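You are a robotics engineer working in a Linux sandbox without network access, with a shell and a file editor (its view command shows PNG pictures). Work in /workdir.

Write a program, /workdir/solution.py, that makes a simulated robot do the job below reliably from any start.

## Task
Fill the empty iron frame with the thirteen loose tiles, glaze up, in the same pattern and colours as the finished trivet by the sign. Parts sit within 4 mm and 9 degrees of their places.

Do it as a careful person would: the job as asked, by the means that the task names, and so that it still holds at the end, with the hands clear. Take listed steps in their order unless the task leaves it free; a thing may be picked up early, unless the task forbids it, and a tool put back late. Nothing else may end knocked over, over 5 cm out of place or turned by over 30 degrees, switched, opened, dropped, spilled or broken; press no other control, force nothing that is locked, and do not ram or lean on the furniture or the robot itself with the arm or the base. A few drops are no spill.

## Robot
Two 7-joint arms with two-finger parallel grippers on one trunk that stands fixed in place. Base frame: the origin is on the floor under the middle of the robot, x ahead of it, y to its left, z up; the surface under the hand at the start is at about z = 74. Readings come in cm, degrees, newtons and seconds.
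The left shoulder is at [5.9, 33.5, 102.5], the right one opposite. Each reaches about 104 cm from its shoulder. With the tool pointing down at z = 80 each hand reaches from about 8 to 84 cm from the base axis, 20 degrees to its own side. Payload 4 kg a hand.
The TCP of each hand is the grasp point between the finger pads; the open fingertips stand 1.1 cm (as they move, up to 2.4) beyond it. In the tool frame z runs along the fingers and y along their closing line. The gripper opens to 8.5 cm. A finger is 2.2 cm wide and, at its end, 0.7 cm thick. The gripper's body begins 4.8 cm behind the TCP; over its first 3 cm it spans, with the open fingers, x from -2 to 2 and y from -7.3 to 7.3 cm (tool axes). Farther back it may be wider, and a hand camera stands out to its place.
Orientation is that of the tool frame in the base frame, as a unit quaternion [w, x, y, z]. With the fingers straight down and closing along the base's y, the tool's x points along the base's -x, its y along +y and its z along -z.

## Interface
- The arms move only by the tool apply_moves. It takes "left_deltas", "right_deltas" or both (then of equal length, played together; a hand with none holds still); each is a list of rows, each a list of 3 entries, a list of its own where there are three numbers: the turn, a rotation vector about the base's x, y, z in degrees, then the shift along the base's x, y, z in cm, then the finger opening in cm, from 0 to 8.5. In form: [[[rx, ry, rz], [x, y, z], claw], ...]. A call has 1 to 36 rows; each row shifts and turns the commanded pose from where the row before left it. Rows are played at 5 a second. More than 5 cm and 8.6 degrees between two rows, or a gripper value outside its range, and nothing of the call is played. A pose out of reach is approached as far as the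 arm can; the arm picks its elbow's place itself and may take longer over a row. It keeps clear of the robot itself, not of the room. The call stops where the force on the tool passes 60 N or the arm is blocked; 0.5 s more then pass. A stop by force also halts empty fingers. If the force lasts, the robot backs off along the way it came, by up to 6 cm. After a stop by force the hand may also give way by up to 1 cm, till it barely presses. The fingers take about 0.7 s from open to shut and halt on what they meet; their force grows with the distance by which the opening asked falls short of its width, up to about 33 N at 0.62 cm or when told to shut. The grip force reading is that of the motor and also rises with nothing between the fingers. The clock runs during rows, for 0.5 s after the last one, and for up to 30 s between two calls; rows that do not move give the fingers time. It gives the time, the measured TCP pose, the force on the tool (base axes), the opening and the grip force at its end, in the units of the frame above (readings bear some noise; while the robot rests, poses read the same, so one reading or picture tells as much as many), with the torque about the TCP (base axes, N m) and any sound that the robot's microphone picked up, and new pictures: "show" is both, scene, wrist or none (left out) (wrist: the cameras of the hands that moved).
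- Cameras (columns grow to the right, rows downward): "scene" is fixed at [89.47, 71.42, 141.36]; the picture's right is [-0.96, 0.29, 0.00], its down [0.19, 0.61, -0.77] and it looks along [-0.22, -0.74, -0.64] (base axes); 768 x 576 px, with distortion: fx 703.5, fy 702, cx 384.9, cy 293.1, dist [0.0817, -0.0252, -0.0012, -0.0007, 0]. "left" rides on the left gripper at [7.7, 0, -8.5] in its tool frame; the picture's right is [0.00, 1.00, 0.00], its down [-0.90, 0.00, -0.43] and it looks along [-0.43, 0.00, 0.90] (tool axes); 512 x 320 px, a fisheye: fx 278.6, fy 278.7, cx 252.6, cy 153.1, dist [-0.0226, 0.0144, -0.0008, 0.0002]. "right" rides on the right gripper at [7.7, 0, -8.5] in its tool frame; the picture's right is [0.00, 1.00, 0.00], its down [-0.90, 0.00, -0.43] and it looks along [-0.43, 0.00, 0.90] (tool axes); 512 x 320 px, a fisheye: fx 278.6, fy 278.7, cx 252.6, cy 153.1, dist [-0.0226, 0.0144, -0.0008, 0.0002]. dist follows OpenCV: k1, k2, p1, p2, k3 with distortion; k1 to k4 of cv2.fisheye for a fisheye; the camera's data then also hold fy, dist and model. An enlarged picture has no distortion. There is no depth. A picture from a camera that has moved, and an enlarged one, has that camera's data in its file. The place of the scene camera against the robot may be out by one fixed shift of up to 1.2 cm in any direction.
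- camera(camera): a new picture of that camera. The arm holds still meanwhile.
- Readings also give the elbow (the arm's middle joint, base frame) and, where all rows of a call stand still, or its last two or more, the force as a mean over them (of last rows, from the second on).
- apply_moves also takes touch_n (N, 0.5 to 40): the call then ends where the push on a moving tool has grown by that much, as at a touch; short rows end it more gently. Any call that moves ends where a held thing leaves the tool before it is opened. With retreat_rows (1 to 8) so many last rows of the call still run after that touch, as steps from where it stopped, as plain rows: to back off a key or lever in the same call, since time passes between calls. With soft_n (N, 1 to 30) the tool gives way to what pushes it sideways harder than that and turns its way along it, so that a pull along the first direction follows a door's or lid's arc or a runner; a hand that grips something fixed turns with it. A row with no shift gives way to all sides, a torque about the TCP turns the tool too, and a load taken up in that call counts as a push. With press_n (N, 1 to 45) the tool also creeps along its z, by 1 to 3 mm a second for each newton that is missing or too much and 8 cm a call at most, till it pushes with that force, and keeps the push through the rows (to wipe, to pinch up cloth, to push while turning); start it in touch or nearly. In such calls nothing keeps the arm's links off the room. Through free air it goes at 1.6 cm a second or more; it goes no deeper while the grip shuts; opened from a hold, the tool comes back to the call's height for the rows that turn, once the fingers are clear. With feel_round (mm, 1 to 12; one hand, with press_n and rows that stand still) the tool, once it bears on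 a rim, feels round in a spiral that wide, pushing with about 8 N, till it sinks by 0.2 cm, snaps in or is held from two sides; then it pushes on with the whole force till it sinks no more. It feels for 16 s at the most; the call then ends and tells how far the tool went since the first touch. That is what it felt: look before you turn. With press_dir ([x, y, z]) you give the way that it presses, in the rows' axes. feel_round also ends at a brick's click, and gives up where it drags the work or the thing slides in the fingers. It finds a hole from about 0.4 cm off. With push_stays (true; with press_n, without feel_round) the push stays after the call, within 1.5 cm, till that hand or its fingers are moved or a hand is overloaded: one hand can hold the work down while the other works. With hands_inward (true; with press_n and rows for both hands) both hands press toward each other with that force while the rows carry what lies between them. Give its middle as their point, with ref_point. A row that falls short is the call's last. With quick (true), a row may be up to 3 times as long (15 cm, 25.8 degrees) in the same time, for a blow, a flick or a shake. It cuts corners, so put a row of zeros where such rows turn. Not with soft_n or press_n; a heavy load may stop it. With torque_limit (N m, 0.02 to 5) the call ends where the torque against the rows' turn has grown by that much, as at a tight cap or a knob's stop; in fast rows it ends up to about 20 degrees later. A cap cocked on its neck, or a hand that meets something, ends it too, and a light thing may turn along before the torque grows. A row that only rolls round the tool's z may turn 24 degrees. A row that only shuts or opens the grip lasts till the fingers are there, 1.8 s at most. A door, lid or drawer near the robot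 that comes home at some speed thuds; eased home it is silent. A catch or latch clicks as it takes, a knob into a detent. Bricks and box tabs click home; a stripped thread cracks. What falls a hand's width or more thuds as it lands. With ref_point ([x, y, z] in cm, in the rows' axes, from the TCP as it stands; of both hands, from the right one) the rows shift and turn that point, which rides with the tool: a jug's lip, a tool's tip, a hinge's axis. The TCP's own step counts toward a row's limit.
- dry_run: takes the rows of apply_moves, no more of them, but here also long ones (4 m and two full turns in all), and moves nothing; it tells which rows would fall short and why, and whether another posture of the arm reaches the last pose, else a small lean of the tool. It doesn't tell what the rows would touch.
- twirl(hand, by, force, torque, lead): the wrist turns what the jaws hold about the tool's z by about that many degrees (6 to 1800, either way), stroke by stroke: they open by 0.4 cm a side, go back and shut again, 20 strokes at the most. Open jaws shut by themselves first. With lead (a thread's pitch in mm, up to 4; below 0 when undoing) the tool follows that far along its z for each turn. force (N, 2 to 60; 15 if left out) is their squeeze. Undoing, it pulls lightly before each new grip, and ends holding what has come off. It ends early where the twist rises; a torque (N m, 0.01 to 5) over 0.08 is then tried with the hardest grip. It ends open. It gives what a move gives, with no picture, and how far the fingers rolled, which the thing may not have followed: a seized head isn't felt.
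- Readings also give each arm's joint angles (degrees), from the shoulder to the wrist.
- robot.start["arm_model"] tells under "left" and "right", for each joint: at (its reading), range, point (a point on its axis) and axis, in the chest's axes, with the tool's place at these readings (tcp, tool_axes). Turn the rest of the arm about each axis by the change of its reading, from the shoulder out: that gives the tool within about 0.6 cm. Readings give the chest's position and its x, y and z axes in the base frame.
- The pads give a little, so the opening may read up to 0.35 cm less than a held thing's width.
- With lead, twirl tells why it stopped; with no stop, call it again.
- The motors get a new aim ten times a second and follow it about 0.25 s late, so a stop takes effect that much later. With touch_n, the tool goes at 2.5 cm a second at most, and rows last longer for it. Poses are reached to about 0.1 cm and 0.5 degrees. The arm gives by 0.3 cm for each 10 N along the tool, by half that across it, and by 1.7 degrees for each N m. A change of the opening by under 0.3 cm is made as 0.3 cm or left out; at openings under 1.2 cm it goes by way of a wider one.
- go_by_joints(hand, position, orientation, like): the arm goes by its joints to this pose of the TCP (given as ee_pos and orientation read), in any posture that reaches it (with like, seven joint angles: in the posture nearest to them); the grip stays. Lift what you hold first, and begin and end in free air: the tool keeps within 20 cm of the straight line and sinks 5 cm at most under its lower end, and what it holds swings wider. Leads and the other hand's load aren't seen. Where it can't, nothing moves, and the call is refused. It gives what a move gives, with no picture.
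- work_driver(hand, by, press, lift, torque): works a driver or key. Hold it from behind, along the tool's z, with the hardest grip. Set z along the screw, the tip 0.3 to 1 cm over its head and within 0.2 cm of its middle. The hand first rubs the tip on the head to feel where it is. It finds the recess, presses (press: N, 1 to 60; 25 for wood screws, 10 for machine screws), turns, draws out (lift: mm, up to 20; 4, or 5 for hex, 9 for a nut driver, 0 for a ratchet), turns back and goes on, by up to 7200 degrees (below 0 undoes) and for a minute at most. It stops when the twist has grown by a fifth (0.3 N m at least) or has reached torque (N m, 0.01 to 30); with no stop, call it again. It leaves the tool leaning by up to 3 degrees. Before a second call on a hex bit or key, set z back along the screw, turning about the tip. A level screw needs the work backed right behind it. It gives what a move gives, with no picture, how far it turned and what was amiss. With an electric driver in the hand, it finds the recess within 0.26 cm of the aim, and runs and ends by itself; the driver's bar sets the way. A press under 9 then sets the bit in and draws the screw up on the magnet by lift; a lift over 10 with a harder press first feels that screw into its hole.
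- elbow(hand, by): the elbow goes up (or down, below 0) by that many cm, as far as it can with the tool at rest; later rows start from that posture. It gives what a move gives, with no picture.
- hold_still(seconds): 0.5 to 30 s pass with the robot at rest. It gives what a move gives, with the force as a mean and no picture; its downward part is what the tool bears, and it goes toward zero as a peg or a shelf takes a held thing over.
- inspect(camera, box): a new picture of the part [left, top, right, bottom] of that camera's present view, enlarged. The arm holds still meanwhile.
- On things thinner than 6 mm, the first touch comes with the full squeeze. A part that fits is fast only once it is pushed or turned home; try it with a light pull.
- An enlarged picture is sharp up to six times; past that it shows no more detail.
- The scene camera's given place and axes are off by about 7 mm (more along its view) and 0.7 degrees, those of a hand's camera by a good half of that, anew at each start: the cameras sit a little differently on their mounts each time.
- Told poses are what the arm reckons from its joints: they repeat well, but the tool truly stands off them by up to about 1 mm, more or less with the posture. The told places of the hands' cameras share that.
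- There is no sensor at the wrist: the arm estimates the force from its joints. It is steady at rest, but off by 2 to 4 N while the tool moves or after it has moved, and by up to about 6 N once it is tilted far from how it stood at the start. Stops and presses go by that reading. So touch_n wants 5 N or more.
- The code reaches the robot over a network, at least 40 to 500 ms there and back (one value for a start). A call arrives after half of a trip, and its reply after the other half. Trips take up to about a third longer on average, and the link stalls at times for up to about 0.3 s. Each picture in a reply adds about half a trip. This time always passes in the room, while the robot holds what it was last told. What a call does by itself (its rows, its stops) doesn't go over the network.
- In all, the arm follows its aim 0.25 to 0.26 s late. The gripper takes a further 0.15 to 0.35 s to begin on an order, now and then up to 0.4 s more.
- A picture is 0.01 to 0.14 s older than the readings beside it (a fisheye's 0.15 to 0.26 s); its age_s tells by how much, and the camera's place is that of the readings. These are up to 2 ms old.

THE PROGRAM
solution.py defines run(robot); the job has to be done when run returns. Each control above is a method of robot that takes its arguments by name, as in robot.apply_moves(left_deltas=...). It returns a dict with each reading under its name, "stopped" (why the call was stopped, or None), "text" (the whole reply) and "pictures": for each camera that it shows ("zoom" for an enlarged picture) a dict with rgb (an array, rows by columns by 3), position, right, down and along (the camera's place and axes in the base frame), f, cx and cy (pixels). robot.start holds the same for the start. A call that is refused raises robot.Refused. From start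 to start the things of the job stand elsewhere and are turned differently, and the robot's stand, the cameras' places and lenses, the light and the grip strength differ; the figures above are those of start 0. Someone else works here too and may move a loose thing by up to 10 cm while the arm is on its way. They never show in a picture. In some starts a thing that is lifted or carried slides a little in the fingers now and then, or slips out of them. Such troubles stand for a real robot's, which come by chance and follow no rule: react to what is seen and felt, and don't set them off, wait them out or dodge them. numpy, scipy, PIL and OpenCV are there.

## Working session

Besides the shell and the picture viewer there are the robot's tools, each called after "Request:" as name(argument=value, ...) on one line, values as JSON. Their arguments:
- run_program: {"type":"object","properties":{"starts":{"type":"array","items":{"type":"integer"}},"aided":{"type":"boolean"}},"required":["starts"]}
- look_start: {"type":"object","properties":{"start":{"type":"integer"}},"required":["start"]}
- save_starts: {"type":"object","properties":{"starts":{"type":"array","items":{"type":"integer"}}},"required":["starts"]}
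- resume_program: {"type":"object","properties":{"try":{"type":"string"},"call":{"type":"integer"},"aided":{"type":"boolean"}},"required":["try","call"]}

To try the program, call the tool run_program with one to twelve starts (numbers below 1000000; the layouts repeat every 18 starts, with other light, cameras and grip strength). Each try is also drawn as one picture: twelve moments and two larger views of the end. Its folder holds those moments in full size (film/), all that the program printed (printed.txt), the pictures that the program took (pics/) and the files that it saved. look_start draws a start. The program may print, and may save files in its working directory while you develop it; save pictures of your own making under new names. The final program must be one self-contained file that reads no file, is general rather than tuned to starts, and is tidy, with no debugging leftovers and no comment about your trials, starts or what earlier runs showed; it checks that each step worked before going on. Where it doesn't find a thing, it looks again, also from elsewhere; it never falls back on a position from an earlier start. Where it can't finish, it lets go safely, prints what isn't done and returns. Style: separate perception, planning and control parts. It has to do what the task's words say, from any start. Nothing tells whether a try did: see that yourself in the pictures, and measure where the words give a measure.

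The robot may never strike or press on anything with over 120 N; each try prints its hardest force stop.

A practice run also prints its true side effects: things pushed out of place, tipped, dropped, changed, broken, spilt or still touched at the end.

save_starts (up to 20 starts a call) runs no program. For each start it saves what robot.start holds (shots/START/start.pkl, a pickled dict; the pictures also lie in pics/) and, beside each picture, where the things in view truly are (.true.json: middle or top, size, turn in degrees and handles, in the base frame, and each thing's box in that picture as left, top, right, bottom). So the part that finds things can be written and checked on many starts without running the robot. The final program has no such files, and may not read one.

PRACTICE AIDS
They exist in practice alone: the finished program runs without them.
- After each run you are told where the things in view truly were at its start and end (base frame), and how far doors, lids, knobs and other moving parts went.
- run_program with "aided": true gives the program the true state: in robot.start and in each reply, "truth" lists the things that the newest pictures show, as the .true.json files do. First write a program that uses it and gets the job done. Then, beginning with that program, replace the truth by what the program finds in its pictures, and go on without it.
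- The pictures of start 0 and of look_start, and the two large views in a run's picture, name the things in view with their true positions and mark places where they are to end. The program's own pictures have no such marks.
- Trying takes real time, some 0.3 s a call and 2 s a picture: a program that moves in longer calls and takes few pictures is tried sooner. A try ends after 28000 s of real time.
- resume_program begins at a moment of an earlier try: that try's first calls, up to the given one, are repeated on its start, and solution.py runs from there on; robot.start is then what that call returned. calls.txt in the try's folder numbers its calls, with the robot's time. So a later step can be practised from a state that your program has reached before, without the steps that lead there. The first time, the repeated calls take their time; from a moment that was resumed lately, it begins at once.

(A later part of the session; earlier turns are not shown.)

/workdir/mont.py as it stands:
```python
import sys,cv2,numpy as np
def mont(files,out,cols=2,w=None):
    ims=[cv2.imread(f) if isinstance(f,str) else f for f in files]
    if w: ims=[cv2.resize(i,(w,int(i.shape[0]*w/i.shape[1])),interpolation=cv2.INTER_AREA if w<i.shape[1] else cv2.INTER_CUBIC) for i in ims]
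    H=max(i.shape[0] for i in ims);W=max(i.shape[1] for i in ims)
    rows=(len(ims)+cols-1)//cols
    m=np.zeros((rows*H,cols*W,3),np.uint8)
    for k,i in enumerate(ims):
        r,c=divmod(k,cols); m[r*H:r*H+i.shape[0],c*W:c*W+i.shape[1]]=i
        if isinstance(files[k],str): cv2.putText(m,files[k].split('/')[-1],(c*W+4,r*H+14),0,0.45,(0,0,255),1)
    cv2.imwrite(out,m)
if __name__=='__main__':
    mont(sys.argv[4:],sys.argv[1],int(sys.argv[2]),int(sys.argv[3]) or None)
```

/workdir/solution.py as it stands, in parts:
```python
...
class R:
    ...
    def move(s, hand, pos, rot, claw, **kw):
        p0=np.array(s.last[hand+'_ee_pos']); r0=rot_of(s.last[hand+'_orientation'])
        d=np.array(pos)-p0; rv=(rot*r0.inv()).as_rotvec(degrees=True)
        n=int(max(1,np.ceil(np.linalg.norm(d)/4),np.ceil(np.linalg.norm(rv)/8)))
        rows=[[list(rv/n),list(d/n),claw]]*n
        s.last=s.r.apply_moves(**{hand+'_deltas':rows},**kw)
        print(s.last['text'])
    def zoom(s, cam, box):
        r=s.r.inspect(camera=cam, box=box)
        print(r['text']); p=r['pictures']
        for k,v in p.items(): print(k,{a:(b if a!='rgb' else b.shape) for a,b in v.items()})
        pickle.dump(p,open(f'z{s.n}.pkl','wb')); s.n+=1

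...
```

View /workdir/tmp/a.png

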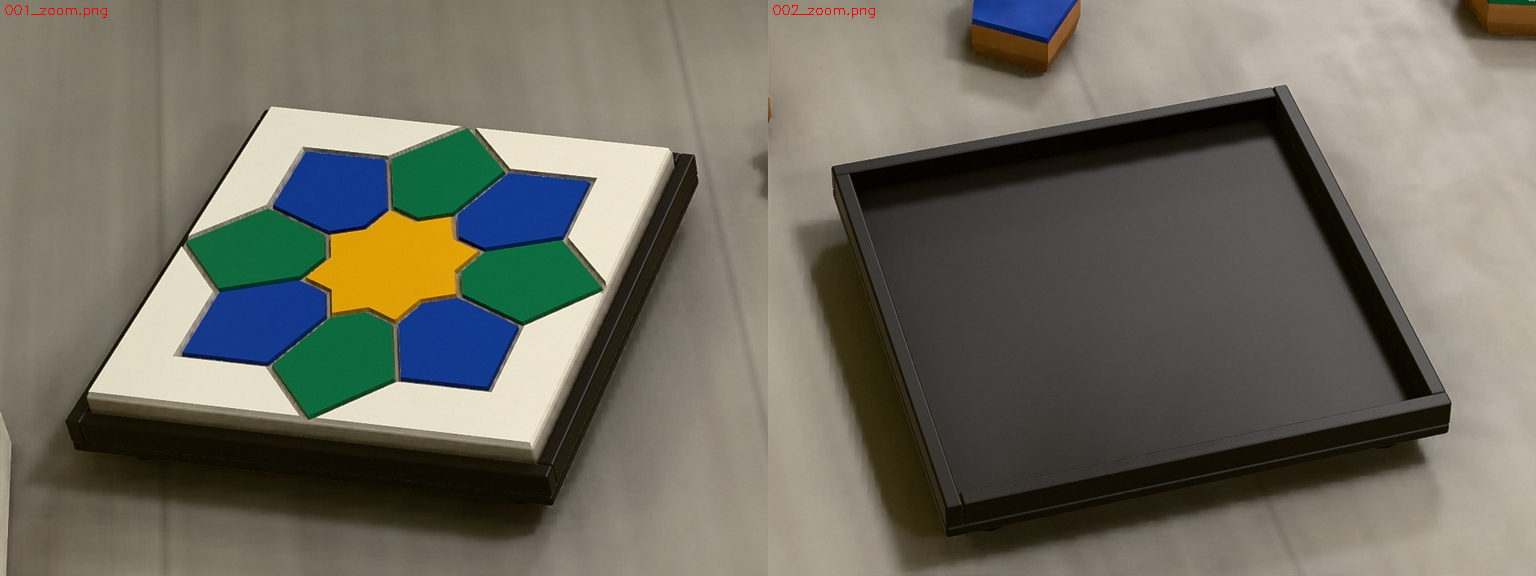

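View /workdir/tmp/b.png

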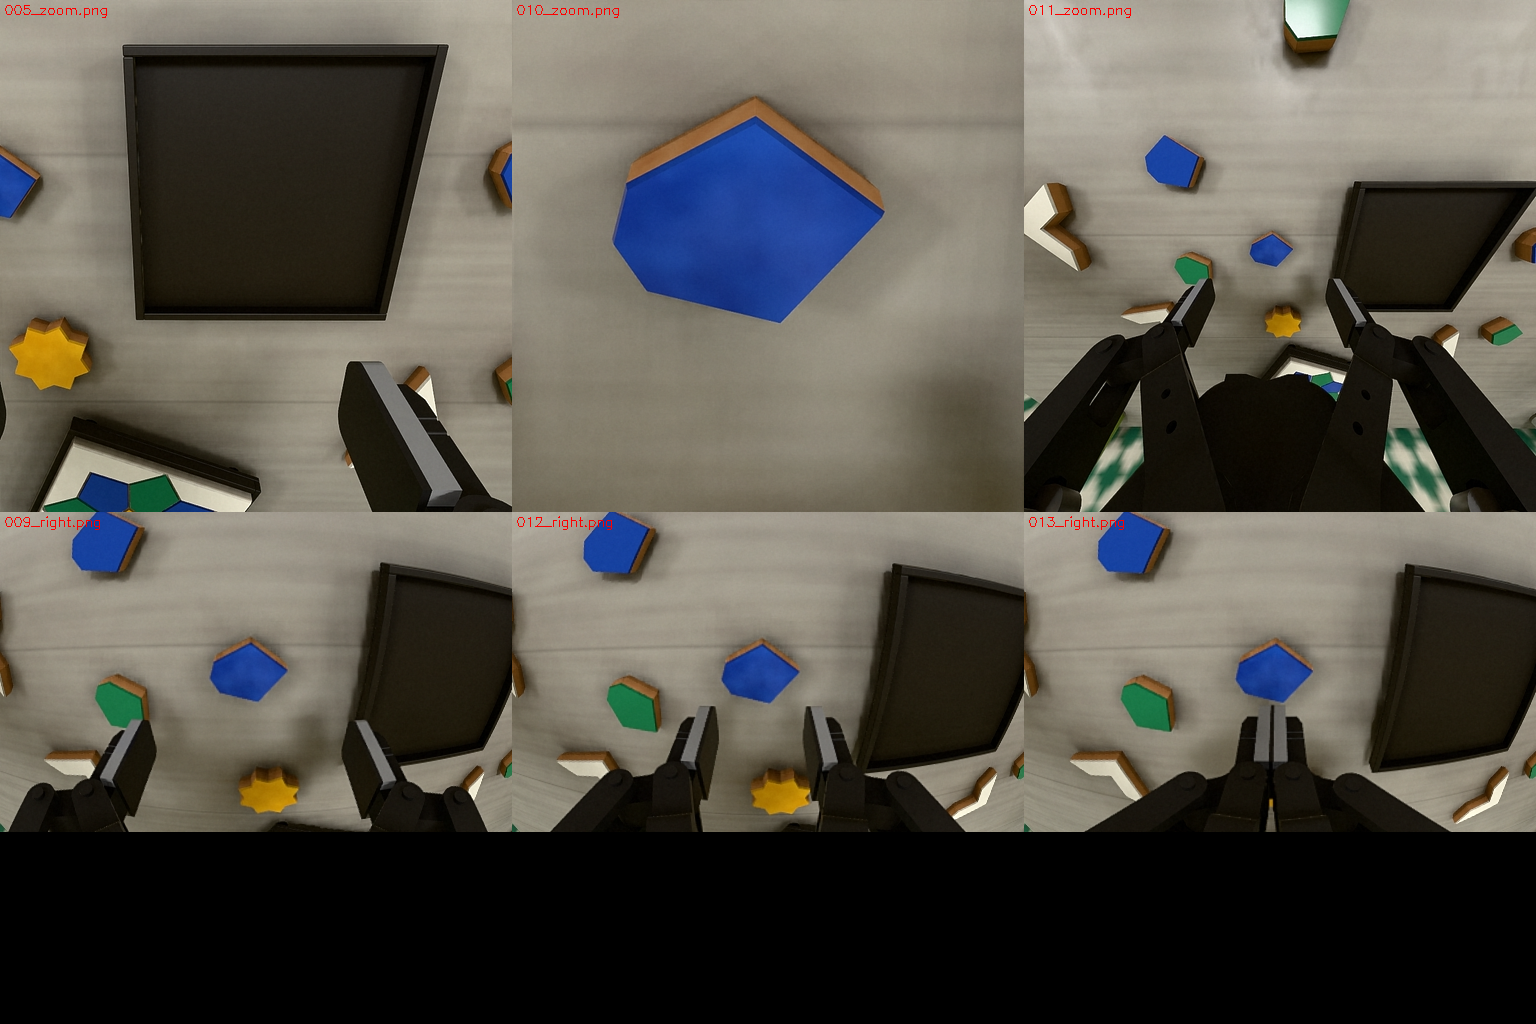

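```bash
cd /workdir; cat > explib.py <<'EOF'
import numpy as np, pickle, cv2
from scipy.spatial.transform import Rotation as Rot

def rot_of(q): return Rot.from_quat([q[1],q[2],q[3],q[0]])
def tool_rot(yaw, lean=0):
    # tool x points along azimuth yaw; lean>0 swings the fingers toward that azimuth
    return Rot.from_euler('z',yaw,degrees=True)*Rot.from_euler('y',-lean,degrees=True)*Rot.from_euler('x',180,degrees=True)

class R:
    def __init__(s, robot):
        s.r=robot; s.last=robot.start; s.n=0; s.shots=[]
        s.cmd={h:[np.array(s.last[h+'_ee_pos']),rot_of(s.last[h+'_orientation']),y,0.] for h,y in(('left',-180.),('right',180.))}
    def resync(s,hand):
        s.cmd[hand][0]=np.array(s.last[hand+'_ee_pos'])
    def move(s, hand, pos, yaw, lean, claw, settle=0, step=4, **kw):
        p0,r0,y0,l0=s.cmd[hand]; pos=np.array(pos,float)
        n=int(max(1,np.ceil(np.linalg.norm(pos-p0)/step),np.ceil(np.hypot(yaw-y0,lean-l0)/8)))
        rows=[];r=r0
        for i in range(1,n+1):
            t=i/n; q=tool_rot(y0+(yaw-y0)*t,l0+(lean-l0)*t)
            rows.append([list((q*r.inv()).as_rotvec(degrees=True)),list((pos-p0)/n),claw]); r=q
        rows+=[[[0,0,0],[0,0,0],claw]]*settle
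        s.last=s.r.apply_moves(**{hand+'_deltas':rows},**kw)
        s.cmd[hand]=[pos,r,yaw,lean]
        s.report(hand)
    def report(s,hand,tag='move'):
        L=s.last; p,r,_,_=s.cmd[hand]
        print(tag,hand,'t',L['clock'],'cmd',p.round(2),'err',(np.array(L[hand+'_ee_pos'])-p).round(2),(rot_of(L[hand+'_orientation'])*r.inv()).as_rotvec(degrees=True).round(2),'w',L[hand+'_width'],L[hand+'_grip_force'],'F',L[hand+'_wrist_force'],'J',L[hand+'_joint angles'],L['stopped'])
        for l in L['text'].split('\n'):
            if not l.startswith(('left_','right_','chest','clock')) and 'joints allow' not in l: print('    ',l)
    def zoom_at(s, cam, X, half, tag=''):
        if cam=='scene':
            c=s.r.start['pictures']['scene']; v=np.array(X)-c['position']
            d=v@c['along']; x=v@c['right']/d; y=v@c['down']/d; k=1+c['dist'][0]*(x*x+y*y)
            u=c['cx']+c['f']*x*k; w=c['cy']+c['f']*y*k; h=c['f']*half/d
            box=[u-h*4/3,w-h,u+h*4/3,w+h]; W,H=768,576
        else:
            Rm=rot_of(s.last[cam+'_orientation']); v=Rm.inv().apply(np.array(X)-np.array(s.last[cam+'_ee_pos']))-[7.7,0,-8.5]
            x=v[1]; y=v@[-0.903,0,-0.43]; z=v@[-0.43,0,0.903]; r=np.hypot(x,y); th=np.arctan2(r,z)
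            u=252.6+278.6*th*x/r; w=153.1+278.6*th*y/r; h=278.6*half/np.linalg.norm(v)
            box=[u-h,w-h,u+h,w+h]; W,H=512,320
        box=[int(np.clip(b,0,m)) for b,m in zip(box,(W,H,W,H))]
        r=s.r.inspect(camera=cam, box=box)
        p=r['pictures']['zoom']; p['tag']=tag; p['cam']=cam; p['box']=box
        p['read']={k:v for k,v in r.items() if k not in('pictures',)}
        p['prev']={k:v for k,v in s.last.items() if k not in('pictures',)}
        s.shots.append(p); pickle.dump(s.shots,open('shots.pkl','wb'))
        print('zoom',tag,box,r['text'][:100].replace('\n',' '),p['f'])
EOF
cat > e2.py <<'EOF'
def run(robot):
    r=R(robot)
    r.zoom_at('scene',[69.4,31.8,74.8],3,'s_petal')
    r.zoom_at('scene',[58.9,34.1,74.8],4.5,'s_corner')
    r.zoom_at('scene',[94.5,-3.7,76],9,'s_model')
    r.move('left',[50,45,100],-90,0,8.5)
    r.move('right',[55,-10,90],30,0,8.5)
    r.zoom_at('scene',[55,-10,100],17,'s_hand')
    for i in range(4):
        r.last=robot.hold_still(seconds=0.5); r.report('right','hold')
    for yaw,z,dx in((30,84,0),(120,84,0),(-60,84,0),(30,79,0),(170,80,0),(-100,88,-3),(30,90,-7)):
        r.move('right',[67.4+dx*np.cos(np.radians(yaw)),-10+dx*np.sin(np.radians(yaw)),z],yaw,0,8.5,settle=3)
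        r.zoom_at('right',[67.4,-10,75.4],3.3,'petal')
    r.move('right',[60,-10,86],10,0,8.5)
    for yaw,z,dx in((0,84,0),(100,84,0),(-100,84,0),(30,88,-7)):
        r.move('right',[65.3+dx*np.cos(np.radians(yaw)),-30.9+dx*np.sin(np.radians(yaw)),z],yaw,0,8.5,settle=3)
        r.zoom_at('right',[65.3,-30.9,75.4],6,'corner')
    for yaw,lean in((20,30),(50,35),(-10,35)):
        r.move('right',[77,-9,82],yaw,lean,8.5,settle=3)
        r.zoom_at('right',[79.1,-8.4,75.4],3.3,'star')
    r.move('right',[82,-10,86],10,45,8.5,settle=3)
    r.zoom_at('right',[94.5,-3.7,77],10,'model')
    r.zoom_at('scene',[75,-10,92],17,'s_hand')
    r.move('right',[50,-20,86],10,0,8.5,settle=3)
    for w in (8.5,6,5,4,3,2,0):
        r.move('right',[50,-20,77.5],10,0,w,settle=3)
        r.move('right',[50,-20,74],10,0,w,step=0.2,touch_n=6)
        r.last=robot.hold_still(seconds=0.5); r.report('right','hold')
        r.resync('right')
    r.move('right',[50,-20,85],10,0,w,settle=3)
EOF
cat explib.py e2.py > solution.py
```

```text
(no output)
```

Request:
run_program(starts=[0], aided=true)

```text
start 0: the program crashed; ended at 34 s after 21 calls; force stops 0; side effects: none; picture: runs/003_start0/film.png
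truly, at the start (base frame, cm): empty iron frame middle [68.0, 5.0, 75.1], turned -90.0 degrees; star tile middle [79.1, -8.4, 74.8], turned 47.0 degrees; green petal tile middle [58.4, 21.1, 74.8], turned 13.0 degrees; green petal tile middle [70.1, -18.9, 74.8], turned 39.0 degrees; green petal tile middle [81.1, 24.0, 74.8], turned -173.0 degrees; green petal tile middle [50.4, -6.9, 74.8], turned 116.0 degrees; blue petal tile middle [67.4, -10.0, 74.8], turned 97.0 degrees; blue petal tile middle [69.4, 31.8, 74.8], turned -33.0 degrees; blue petal tile middle [59.1, -18.1, 74.8], turned 103.0 degrees; blue petal tile middle [66.9, 19.5, 74.8], turned 57.0 degrees; corner tile middle [58.9, 34.1, 74.8], turned 71.0 degrees; corner tile middle [65.3, -30.9, 74.8], turned -148.0 degrees; corner tile middle [84.7, 14.8, 74.8], turned 20.0 degrees; corner tile middle [79.9, -26.5, 74.8], turned 101.0 degrees
truly, at the end (base frame, cm): empty iron frame middle [68.0, 5.0, 75.1], turned -90.0 degrees; star tile middle [79.1, -8.4, 74.8], turned 47.0 degrees; green petal tile middle [58.4, 21.1, 74.8], turned 13.0 degrees; green petal tile middle [70.1, -18.9, 74.8], turned 39.0 degrees; green petal tile middle [81.1, 24.0, 74.8], turned -173.0 degrees; green petal tile middle [50.4, -6.9, 74.8], turned 116.0 degrees; blue petal tile middle [67.4, -10.0, 74.8], turned 97.0 degrees; blue petal tile middle [69.4, 31.8, 74.8], turned -33.0 degrees; blue petal tile middle [59.1, -18.1, 74.8], turned 103.0 degrees; blue petal tile middle [66.9, 19.5, 74.8], turned 57.0 degrees; corner tile middle [58.9, 34.1, 74.8], turned 71.0 degrees; corner tile middle [65.3, -30.9, 74.8], turned -148.0 degrees; corner tile middle [84.7, 14.8, 74.8], turned 20.0 degrees; corner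 tile middle [79.9, -26.5, 74.8], turned 101.0 degrees; finished trivet middle [94.5, -3.7, 75.5], turned -115.0 degrees; model sign middle [108.0, 5.0, 76.5], turned -90.0 degrees
7, -2.5, 78.8, 1.6, 62.7, 3.9] None
hold right t 11.8 cmd [ 55. -10.  90.] err [-0.04  0.05 -0.04] [0.11 0.03 0.13] w 8.53 0.0 F [0.6, 0.3, 0.1] J [23.6, 38.7, -2.5, 78.8, 1.6, 62.7, 3.9] None
hold right t 12.9 cmd [ 55. -10.  90.] err [-0.04  0.05 -0.04] [0.11 0.03 0.13] w 8.53 0.0 F [0.7, -0.1, 0.1] J [23.6, 38.7, -2.5, 78.8, 1.6, 62.7, 3.9] None
move right t 14.9 cmd [ 67.4 -10.   84. ] err [-0.09  0.05 -0.08] [0.11 0.03 0.02] w 8.53 0.0 F [1.2, -0.4, -1.4] J [19.8, 58.1, -1.8, 50.3, 1.5, 71.7, 8.9] None
zoom petal [204, 97, 303, 196] 5.04 times; it has an f, cx and cy of its own 1402.9
move right t 18.8 cmd [ 67.4 -10.   84. ] err [-0.09  0.   -0.02] [-0.16 -0.04 -0.1 ] w 8.53 0.1 F [0.4, 0.4, 0.5] J [13.4, 59.5, -20.0, 50.0, 18.1, 72.8, 90.5] None
zoom petal [204, 98, 302, 196] 5.09 times; it has an f, cx and cy of its own 1419.4
move right t 24.8 cmd [ 67.4 -10.   84. ] err [-0.07  0.04  0.03] [-0.06 -0.1  -0.16] w 8.53 0.1 F [1.4, -0.3, -0.6] J [26.7, 58.1, 16.5, 51.1, -14.6, 72.4, -73.5] None
zoom petal [203, 97, 301, 195] 5.09 times; it has an f, cx and cy of its own 1417.6
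move right t 28.8 cmd [ 67.4 -10.   79. ] err [-0.08  0.06 -0.12] [-0.03  0.11  0.13] w 8.53 0.0 F [0.9, -0.4, 0.5] J [19.4, 61.3, -2.8, 52.9, 2.7, 65.9, 8.2] None
zoom petal [189, 123, 319, 252] 3.69 times; it has an f, cx and cy of its own 1027.1
move right t 33.8 cmd [ 67.4 -10.   80. ] err [-0.05  0.   -0.01] [ 0.09 -0.24 -0.1 ] w 8.53 0.0 F [0.6, 0.2, 0.5] J [9.3, 63.9, -31.2, 52.3, 29.8, 70.0, 134.8] None
zoom petal [192, 117, 313, 238] 4.02 times; it has an f, cx and cy of its own 1120.1
Traceback (most recent call last):
  File "solution.py", line 60, in run
    r.move('right',[67.4+dx*np.cos(np.radians(yaw)),-10+dx*np.sin(np.radians(yaw)),z],yaw,0,8.5,settle=3)
    ~~~~~~^^^^^^^^^^^^^^^^^^^^^^^^^^^^^^^^^^^^^^^^^^^^^^^^^^^^^^^^^^^^^^^^^^^^^^^^^^^^^^^^^^^^^^^^^^^^^^^
  File "solution.py", line 23, in move
    s.last=s.r.apply_moves(**{hand+'_deltas':rows},**kw)
           ~~~~~~~~~~~~~~~^^^^^^^^^^^^^^^^^^^^^^^^^^^^^^
Refused: the rows must be a list of 1 to 36 entries
```

```bash
cd /workdir; python3 - <<'EOF'
s=open('explib.py').read()
s=s.replace("        s.last=s.r.apply_moves(**{hand+'_deltas':rows},**kw)\n","        for i in range(0,len(rows),36): s.last=s.r.apply_moves(**{hand+'_deltas':rows[i:i+36]},**kw)\n")
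open('explib.py','w').write(s)
EOF
cat explib.py e2.py > solution.py
```

```text
(no output)
```

Request:
run_program(starts=[0], aided=true)

```text
start 0: the program ran to its end; ended at 121 s after 66 calls; force stops 0; side effects: none; picture: runs/004_start0/film.png
truly, at the start (base frame, cm): empty iron frame middle [68.0, 5.0, 75.1], turned -90.0 degrees; star tile middle [79.1, -8.4, 74.8], turned 47.0 degrees; green petal tile middle [58.4, 21.1, 74.8], turned 13.0 degrees; green petal tile middle [70.1, -18.9, 74.8], turned 39.0 degrees; green petal tile middle [81.1, 24.0, 74.8], turned -173.0 degrees; green petal tile middle [50.4, -6.9, 74.8], turned 116.0 degrees; blue petal tile middle [67.4, -10.0, 74.8], turned 97.0 degrees; blue petal tile middle [69.4, 31.8, 74.8], turned -33.0 degrees; blue petal tile middle [59.1, -18.1, 74.8], turned 103.0 degrees; blue petal tile middle [66.9, 19.5, 74.8], turned 57.0 degrees; corner tile middle [58.9, 34.1, 74.8], turned 71.0 degrees; corner tile middle [65.3, -30.9, 74.8], turned -148.0 degrees; corner tile middle [84.7, 14.8, 74.8], turned 20.0 degrees; corner tile middle [79.9, -26.5, 74.8], turned 101.0 degrees
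truly, at the end (base frame, cm): empty iron frame middle [68.0, 5.0, 75.1], turned -90.0 degrees; star tile middle [79.1, -8.4, 74.8], turned 47.0 degrees; green petal tile middle [58.4, 21.1, 74.8], turned 13.0 degrees; green petal tile middle [70.1, -18.9, 74.8], turned 39.0 degrees; green petal tile middle [81.1, 24.0, 74.8], turned -173.0 degrees; green petal tile middle [50.4, -6.9, 74.8], turned 116.0 degrees; blue petal tile middle [67.4, -10.0, 74.8], turned 97.0 degrees; blue petal tile middle [69.4, 31.8, 74.8], turned -33.0 degrees; blue petal tile middle [59.1, -18.1, 74.8], turned 103.0 degrees; blue petal tile middle [66.9, 19.5, 74.8], turned 57.0 degrees; corner tile middle [58.9, 34.1, 74.8], turned 71.0 degrees; corner tile middle [65.3, -30.9, 74.8], turned -148.0 degrees; corner tile middle [84.7, 14.8, 74.8], turned 20.0 degrees; corner tile middle [79.9, -26.5, 74.8], turned 101.0 degrees
J [17.9, 41.3, 2.6, 103.3, -3.0, 35.6, -3.6] None
move right t 107.6 cmd [ 50. -20.  74.] err [0.03 0.02 2.3 ] [ 0.09  0.24 -0.02] w 3.04 0.1 F [0.4, -0.5, 1.7] J [17.9, 42.7, 2.4, 103.6, -3.1, 34.0, -3.5] stopped in row 8 (right hand): the force on the tool changed by as much as was asked; the commanded pose now lies on the row's line, as far along as the tool got
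     stopped in row 8 (right hand): the force on the tool changed by as much as was asked; the commanded pose now lies on the row's line, as far along as the tool got
hold right t 108.8 cmd [ 50. -20.  74.] err [0.03 0.02 2.3 ] [ 0.09  0.24 -0.02] w 3.04 0.0 F [0.5, -0.5, 1.3] J [17.9, 42.7, 2.4, 103.6, -3.1, 34.0, -3.5] None
move right t 110.2 cmd [ 50.  -20.   77.5] err [-0.02  0.02 -0.02] [ 0.09  0.24 -0.02] w 2.04 0.0 F [0.0, -1.2, -1.0] J [18.0, 41.3, 2.5, 103.4, -3.0, 35.5, -3.6] None
move right t 112.6 cmd [ 50. -20.  74.] err [-0.02  0.02  2.33] [ 0.09  0.24 -0.02] w 2.04 0.1 F [0.3, -0.6, 0.0] J [17.9, 42.6, 2.4, 103.7, -3.1, 34.0, -3.6] stopped in row 9 (right hand): the force on the tool changed by as much as was asked; the commanded pose now lies on the row's line, as far along as the tool got
     stopped in row 9 (right hand): the force on the tool changed by as much as was asked; the commanded pose now lies on the row's line, as far along as the tool got
hold right t 113.8 cmd [ 50. -20.  74.] err [-0.03  0.01  2.33] [ 0.09  0.24 -0.02] w 2.04 0.0 F [0.1, -0.6, -0.6] J [17.9, 42.6, 2.4, 103.7, -3.1, 34.0, -3.6] None
move right t 115.2 cmd [ 50.  -20.   77.5] err [-0.05  0.    0.01] [ 0.09  0.24 -0.02] w 0.0 24.7 F [-0.5, -0.2, -0.4] J [17.9, 41.3, 2.5, 103.4, -3.0, 35.6, -3.6] None
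move right t 117.6 cmd [ 50. -20.  74.] err [0.02 0.03 2.34] [ 0.09  0.24 -0.02] w 0.0 24.5 F [-0.3, -2.3, 0.7] J [17.9, 42.6, 2.4, 103.6, -3.0, 34.0, -3.6] stopped in row 9 (right hand): the force on the tool changed by as much as was asked; the commanded pose now lies on the row's line, as far along as the tool got
     stopped in row 9 (right hand): the force on the tool changed by as much as was asked; the commanded pose now lies on the row's line, as far along as the tool got
hold right t 118.8 cmd [ 50. -20.  74.] err [0.02 0.03 2.34] [ 0.09  0.24 -0.02] w 0.0 25.1 F [-0.3, -2.3, 0.2] J [17.9, 42.6, 2.4, 103.6, -3.0, 34.0, -3.6] None
move right t 120.6 cmd [ 50. -20.  85.] err [-0.03 -0.04  0.02] [ 0.09  0.24 -0.02] w 0.0 24.7 F [-1.0, -1.5, -0.1] J [18.1, 33.3, 2.8, 100.3, -2.3, 46.6, -4.2] None
```

```bash
cd /workdir; cut -c1-220 runs/004_start0/printed.txt | sed 's/ J \[.*\]//' | grep -v ^zoom
```

```text
move left t 3.7 cmd [ 50.  45. 100.] err [-0.02  0.1  -0.01] [-0.    0.16 -0.08] w 8.53 0.1 F [1.5, -0.6, -0.7] None
move right t 8.2 cmd [ 55. -10.  90.] err [-0.1   0.11 -0.03] [-0.11 -0.03  0.13] w 8.53 0.1 F [-0.4, 0.0, 0.5] None
hold right t 9.5 cmd [ 55. -10.  90.] err [-0.04  0.05 -0.05] [0.11 0.03 0.13] w 8.53 0.0 F [0.5, 0.1, 0.3] None
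hold right t 10.7 cmd [ 55. -10.  90.] err [-0.04  0.05 -0.04] [0.11 0.03 0.13] w 8.53 0.1 F [0.5, 0.1, 0.1] None
hold right t 11.8 cmd [ 55. -10.  90.] err [-0.04  0.05 -0.04] [0.11 0.03 0.13] w 8.53 0.0 F [0.6, 0.1, 0.0] None
hold right t 12.9 cmd [ 55. -10.  90.] err [-0.04  0.05 -0.04] [0.11 0.03 0.13] w 8.53 0.0 F [0.4, 0.0, 0.2] None
move right t 14.9 cmd [ 67.4 -10.   84. ] err [-0.06 -0.02 -0.03] [0.22 0.06 0.02] w 8.53 0.0 F [1.3, 0.1, -0.5] None
move right t 18.8 cmd [ 67.4 -10.   84. ] err [-0.07  0.02 -0.04] [-0.21 -0.14  0.16] w 8.53 0.0 F [0.5, 0.0, 0.1] None
move right t 24.9 cmd [ 67.4 -10.   84. ] err [-0.08  0.06 -0.01] [ 0.24 -0.27  0.1 ] w 8.53 0.1 F [1.6, -0.3, -0.4] None
move right t 28.8 cmd [ 67.4 -10.   79. ] err [-0.11  0.03 -0.1 ] [-0.14  0.08  0.02] w 8.53 0.0 F [0.5, -0.3, 0.2] None
move right t 33.9 cmd [ 67.4 -10.   80. ] err [-0.08  0.06 -0.04] [-0.25 -0.21 -0.21] w 8.53 0.0 F [0.3, -0.8, 0.0] None
move right t 42.8 cmd [67.92 -7.05 88.  ] err [0.11 0.14 0.19] [ 0.07 -0.09  0.1 ] w 8.53 0.0 F [0.0, 0.1, -0.2] None
move right t 47.6 cmd [ 61.34 -13.5   90.  ] err [0.05 0.13 0.18] [0.11 0.03 0.02] w 8.53 0.2 F [-0.2, 0.6, 0.3] None
move right t 49.1 cmd [ 60. -10.  86.] err [0.03 0.11 0.21] [ 0.1   0.12 -0.02] w 8.53 0.1 F [0.2, -0.8, 0.2] None
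move right t 51.5 cmd [ 65.3 -30.9  84. ] err [0.02 0.19 0.19] [ 0.11  0.11 -0.  ] w 8.53 0.1 F [-0.1, 0.2, 0.2] None
move right t 55.6 cmd [ 65.3 -30.9  84. ] err [0.03 0.18 0.23] [-0.22 -0.26 -0.18] w 8.53 0.2 F [-0.2, -0.2, 0.4] None
move right t 62.1 cmd [ 65.3 -30.9  84. ] err [0.   0.21 0.21] [0.09 0.07 0.02] w 8.53 0.1 F [0.6, -1.7, -1.6] None
move right t 67.0 cmd [ 59.24 -34.4   88.  ] err [-0.04  0.13  0.36] [-0.11 -0.03  0.02] w 8.53 0.0 F [1.0, -0.3, 0.2] None
move right t 70.0 cmd [77. -9. 82.] err [-0.05  0.16  0.31] [-0.04  0.23  0.03] w 8.53 0.0 F [0.0, -0.4, 0.2] None
move right t 72.3 cmd [77. -9. 82.] err [-0.06  0.17  0.37] [-0.03  0.04  0.02] w 8.53 0.0 F [-0.2, -0.4, 0.5] None
move right t 75.4 cmd [77. -9. 82.] err [-0.08  0.17  0.33] [ 0.09 -0.06  0.16] w 8.53 0.1 F [1.0, -1.0, 0.7] None
move right t 77.5 cmd [ 82. -10.  86.] err [-0.06  0.15  0.3 ] [ 0.03  0.01 -0.17] w 8.53 0.0 F [0.1, -1.4, 1.3] None
move right t 81.0 cmd [ 50. -20.  86.] err [-0.04  0.14  0.32] [ 0.1   0.12 -0.13] w 8.53 0.0 F [-0.2, -0.1, -0.6] None
move right t 82.8 cmd [ 50.  -20.   77.5] err [-0.05  0.13  0.33] [ 0.1   0.12 -0.13] w 8.53 0.0 F [1.3, -0.7, 0.7] None
move right t 87.1 cmd [ 50. -20.  74.] err [-0.06  0.21  1.02] [ 0.1   0.12 -0.13] w 8.53 0.2 F [1.4, -0.2, 0.9] stopped in row 18 (right hand): the force on the tool changed 
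     stopped in row 18 (right hand): the force on the tool changed by as much as was asked; the commanded pose now lies on the row's line, as far along as the tool got
hold right t 88.2 cmd [ 50. -20.  74.] err [-0.07  0.21  1.02] [ 0.1   0.12 -0.13] w 8.53 0.2 F [1.2, -0.2, 0.5] None
move right t 89.7 cmd [ 50.  -20.   77.5] err [ 0.02 -0.06 -0.01] [ 0.09  0.24 -0.02] w 6.01 0.0 F [-0.2, 0.8, -0.9] None
move right t 92.5 cmd [ 50. -20.  74.] err [-0.05 -0.09  1.81] [ 0.09  0.24 -0.02] w 6.01 0.1 F [0.5, 0.8, 2.3] stopped in row 11 (right hand): the force on the tool changed b
     stopped in row 11 (right hand): the force on the tool changed by as much as was asked; the commanded pose now lies on the row's line, as far along as the tool got
hold right t 93.6 cmd [ 50. -20.  74.] err [-0.03 -0.08  1.81] [ 0.09  0.24 -0.02] w 6.01 0.1 F [0.8, 0.9, 1.8] None
move right t 95.1 cmd [ 50.  -20.   77.5] err [0.   0.04 0.02] [ 0.09  0.24 -0.02] w 5.04 0.0 F [0.1, -0.2, -0.7] None
move right t 97.6 cmd [ 50. -20.  74.] err [0.06 0.05 2.03] [ 0.09  0.24 -0.02] w 5.04 0.0 F [-1.2, -0.8, 2.0] stopped in row 10 (right hand): the force on the tool changed by
     stopped in row 10 (right hand): the force on the tool changed by as much as was asked; the commanded pose now lies on the row's line, as far along as the tool got
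hold right t 98.8 cmd [ 50. -20.  74.] err [0.08 0.06 2.03] [ 0.09  0.24 -0.02] w 5.04 0.1 F [-0.9, -0.7, 1.7] None
move right t 100.2 cmd [ 50.  -20.   77.5] err [-0.06  0.02 -0.03] [ 0.09  0.24 -0.02] w 4.05 0.0 F [-0.4, -1.1, 0.0] None
move right t 102.7 cmd [ 50. -20.  74.] err [-0.05 -0.06  2.18] [ 0.09  0.24 -0.02] w 4.05 0.1 F [0.1, -1.7, 1.1] stopped in row 9 (right hand): the force on the tool changed 
     stopped in row 9 (right hand): the force on the tool changed by as much as was asked; the commanded pose now lies on the row's line, as far along as the tool got
hold right t 103.8 cmd [ 50. -20.  74.] err [-0.05 -0.05  2.18] [ 0.09  0.24 -0.02] w 4.05 0.0 F [0.2, -1.5, 0.7] None
move right t 105.3 cmd [ 50.  -20.   77.5] err [ 0.    0.01 -0.03] [ 0.09  0.24 -0.02] w 3.04 0.0 F [1.0, -1.1, -0.5] None
move right t 107.6 cmd [ 50. -20.  74.] err [0.03 0.02 2.3 ] [ 0.09  0.24 -0.02] w 3.04 0.1 F [0.4, -0.5, 1.7] stopped in row 8 (right hand): the force on the tool changed by 
     stopped in row 8 (right hand): the force on the tool changed by as much as was asked; the commanded pose now lies on the row's line, as far along as the tool got
hold right t 108.8 cmd [ 50. -20.  74.] err [0.03 0.02 2.3 ] [ 0.09  0.24 -0.02] w 3.04 0.0 F [0.5, -0.5, 1.3] None
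move right t 110.2 cmd [ 50.  -20.   77.5] err [-0.02  0.02 -0.02] [ 0.09  0.24 -0.02] w 2.04 0.0 F [0.0, -1.2, -1.0] None
move right t 112.6 cmd [ 50. -20.  74.] err [-0.02  0.02  2.33] [ 0.09  0.24 -0.02] w 2.04 0.1 F [0.3, -0.6, 0.0] stopped in row 9 (right hand): the force on the tool changed 
     stopped in row 9 (right hand): the force on the tool changed by as much as was asked; the commanded pose now lies on the row's line, as far along as the tool got
hold right t 113.8 cmd [ 50. -20.  74.] err [-0.03  0.01  2.33] [ 0.09  0.24 -0.02] w 2.04 0.0 F [0.1, -0.6, -0.6] None
move right t 115.2 cmd [ 50.  -20.   77.5] err [-0.05  0.    0.01] [ 0.09  0.24 -0.02] w 0.0 24.7 F [-0.5, -0.2, -0.4] None
move right t 117.6 cmd [ 50. -20.  74.] err [0.02 0.03 2.34] [ 0.09  0.24 -0.02] w 0.0 24.5 F [-0.3, -2.3, 0.7] stopped in row 9 (right hand): the force on the tool changed by
     stopped in row 9 (right hand): the force on the tool changed by as much as was asked; the commanded pose now lies on the row's line, as far along as the tool got
hold right t 118.8 cmd [ 50. -20.  74.] err [0.02 0.03 2.34] [ 0.09  0.24 -0.02] w 0.0 25.1 F [-0.3, -2.3, 0.2] None
move right t 120.6 cmd [ 50. -20.  85.] err [-0.03 -0.04  0.02] [ 0.09  0.24 -0.02] w 0.0 24.7 F [-1.0, -1.5, -0.1] None
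```

```bash
cd /workdir; python3 - <<'EOF'
import pickle,cv2
from mont import mont
S=pickle.load(open('runs/004_start0/shots.pkl','rb'))
for i,s in enumerate(S): print(i,s['tag'],s['box'],s['rgb'].shape,s['f'],s['cx'],s['cy'],s['position'])
print(S[5]['read'])
g=lambda i:S[i]['rgb'][:,:,::-1]
mont([g(0),g(1),g(3),g(len(S)-1)],'tmp/a.png',2)
mont([g(i) for i in (4,5,6,7,10,11,12,14,15,16,17,18)],'tmp/b.png',4,400)
EOF
```

```text
0 s_petal [419, 484, 493, 540] (576, 768, 3) 7331.5 -351.9 -1981.1 [ 89.47  71.42 141.36]
1 s_corner [500, 465, 610, 547] (576, 768, 3) 4971.4 -805.3 -1204.1 [ 89.47  71.42 141.36]
2 s_model [99, 268, 275, 400] (576, 768, 3) 3073.9 1239.4 109.5 [ 89.47  71.42 141.36]
3 s_hand [285, 0, 624, 239] (576, 768, 3) 1605.0 227.2 664.5 [ 89.47  71.42 141.36]
4 petal [204, 97, 302, 195] (512, 512, 3) 1417.6 253.8 293.5 [74.05 -6.16 92.5 ]
5 petal [204, 98, 302, 196] (512, 512, 3) 1419.4 253.4 288.2 [63.52 -3.3  92.46]
6 petal [203, 96, 301, 194] (512, 512, 3) 1417.6 259.1 298.8 [ 71.24 -16.61  92.49]
7 petal [189, 122, 318, 251] (512, 512, 3) 1035.8 252.1 120.6 [74.04 -6.11 87.44]
8 petal [191, 118, 312, 239] (512, 512, 3) 1118.9 260.8 146.1 [59.82 -8.53 88.48]
9 petal [211, 45, 296, 129] (512, 512, 3) 1564.2 250.3 647.1 [ 66.77 -14.47  96.69]
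10 petal [214, 0, 293, 78] (512, 512, 3) 1483.2 250.2 921.9 [68.14 -9.56 98.7 ]
11 corner [167, 57, 343, 234] (512, 512, 3) 746.2 248.3 279.5 [ 73.09 -30.73  92.72]
12 corner [163, 59, 339, 235] (512, 512, 3) 748.2 260.9 275.0 [ 64.05 -23.12  92.74]
13 corner [163, 54, 340, 231] (512, 512, 3) 740.1 259.1 288.5 [ 64.05 -38.31  92.73]
14 corner [176, 0, 331, 116] (512, 512, 3) 794.1 252.6 562.0 [ 65.93 -30.44  96.87]
15 star [206, 127, 308, 229] (512, 512, 3) 1344.1 233.0 129.1 [79.31 -8.   93.55]
16 star [223, 145, 323, 244] (512, 512, 3) 1347.4 149.3 41.6 [77.98 -7.71 93.77]
17 star [190, 139, 290, 239] (512, 512, 3) 1359.2 321.9 70.1 [78.41 -9.11 93.76]
18 model [99, 0, 318, 193] (512, 512, 3) 523.9 370.6 398.1 [81.48 -9.98 97.79]
19 s_hand [143, 61, 479, 314] (576, 768, 3) 1613.8 550.9 527.8 [ 89.47  71.42 141.36]
{'stopped': None, 'text': '5.09 times; it has an f, cx and cy of its own', '5.09 times; it has an f, cx and cy of its own': '', 'truth': [{'name': 'empty iron frame', 'centre': [68.0, 5.0, 75.1], 'size': [15.1, 15.1, 2.3], 'yaw': -90.0, 'tilt': 0, 'foot_top_z': [74.0, 76.3]}, {'name': 'star tile', 'centre': [79.1, -8.4, 74.8], 'size': [5.0, 5.0, 1.6], 'yaw': 47.0, 'tilt': 0, 'foot_top_z': [74.0, 75.6]}, {'name': 'green petal tile', 'centre': [58.4, 21.1, 74.8], 'size': [4.7, 4.0, 1.6], 'yaw': 13.0, 'tilt': 0, 'foot_top_z': [74.0, 75.6]}, {'name': 'green petal tile', 'centre': [70.1, -18.9, 74.8], 'size': [4.7, 4.0, 1.6], 'yaw': 39.0, 'tilt': 0, 'foot_top_z': [74.0, 75.6]}, {'name': 'green petal tile', 'centre': [81.1, 24.0, 74.8], 'size': [4.7, 4.0, 1.6], 'yaw': -173.0, 'tilt': 0, 'foot_top_z': [74.0, 75.6]}, {'name': 'green petal tile', 'centre': [50.4, -6.9, 74.8], 'size': [4.7, 4.0, 1.6], 'yaw': 116.0, 'tilt': 0, 'foot_top_z': [74.0, 75.6]}, {'name': 'blue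 petal tile', 'centre': [67.4, -10.0, 74.8], 'size': [4.7, 4.0, 1.6], 'yaw': 97.0, 'tilt': 0, 'foot_top_z': [74.0, 75.6]}, {'name': 'blue petal tile', 'centre': [69.4, 31.8, 74.8], 'size': [4.7, 4.0, 1.6], 'yaw': -33.0, 'tilt': 0, 'foot_top_z': [74.0, 75.6]}, {'name': 'blue petal tile', 'centre': [59.1, -18.1, 74.8], 'size': [4.7, 4.0, 1.6], 'yaw': 103.0, 'tilt': 0, 'foot_top_z': [74.0, 75.6]}, {'name': 'blue petal tile', 'centre': [66.9, 19.5, 74.8], 'size': [4.7, 4.0, 1.6], 'yaw': 57.0, 'tilt': 0, 'foot_top_z': [74.0, 75.6]}, {'name': 'corner tile', 'centre': [58.9, 34.1, 74.8], 'size': [6.8, 6.8, 1.6], 'yaw': 71.0, 'tilt': 0, 'foot_top_z': [74.0, 75.6]}, {'name': 'corner tile', 'centre': [65.3, -30.9, 74.8], 'size': [6.8, 6.8, 1.6], 'yaw': -148.0, 'tilt': 0, 'foot_top_z': [74.0, 75.6]}, {'name': 'corner tile', 'centre': [84.7, 14.8, 74.8], 'size': [6.8, 6.8, 1.6], 'yaw': 20.0, 'tilt': 0, 'foot_top_z': [74.0, 75.6]}, {'name': 'corner tile', 'centre': [79.9, -26.5, 74.8], 'size': [6.8, 6.8, 1.6], 'yaw': 101.0, 'tilt': 0, 'foot_top_z': [74.0, 75.6]}, {'name': 'finished trivet', 'centre': [94.5, -3.7, 75.5], 'size': [15.1, 15.1, 3.0], 'yaw': -115.0, 'tilt': 0, 'foot_top_z': [74.0, 77.0]}, {'name': 'model sign', 'centre': [108.0, 5.0, 76.5], 'size': [14.0, 3.0, 5.0], 'yaw': -90.0, 'tilt': 0, 'foot_top_z': [74.0, 79.0]}]}
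```

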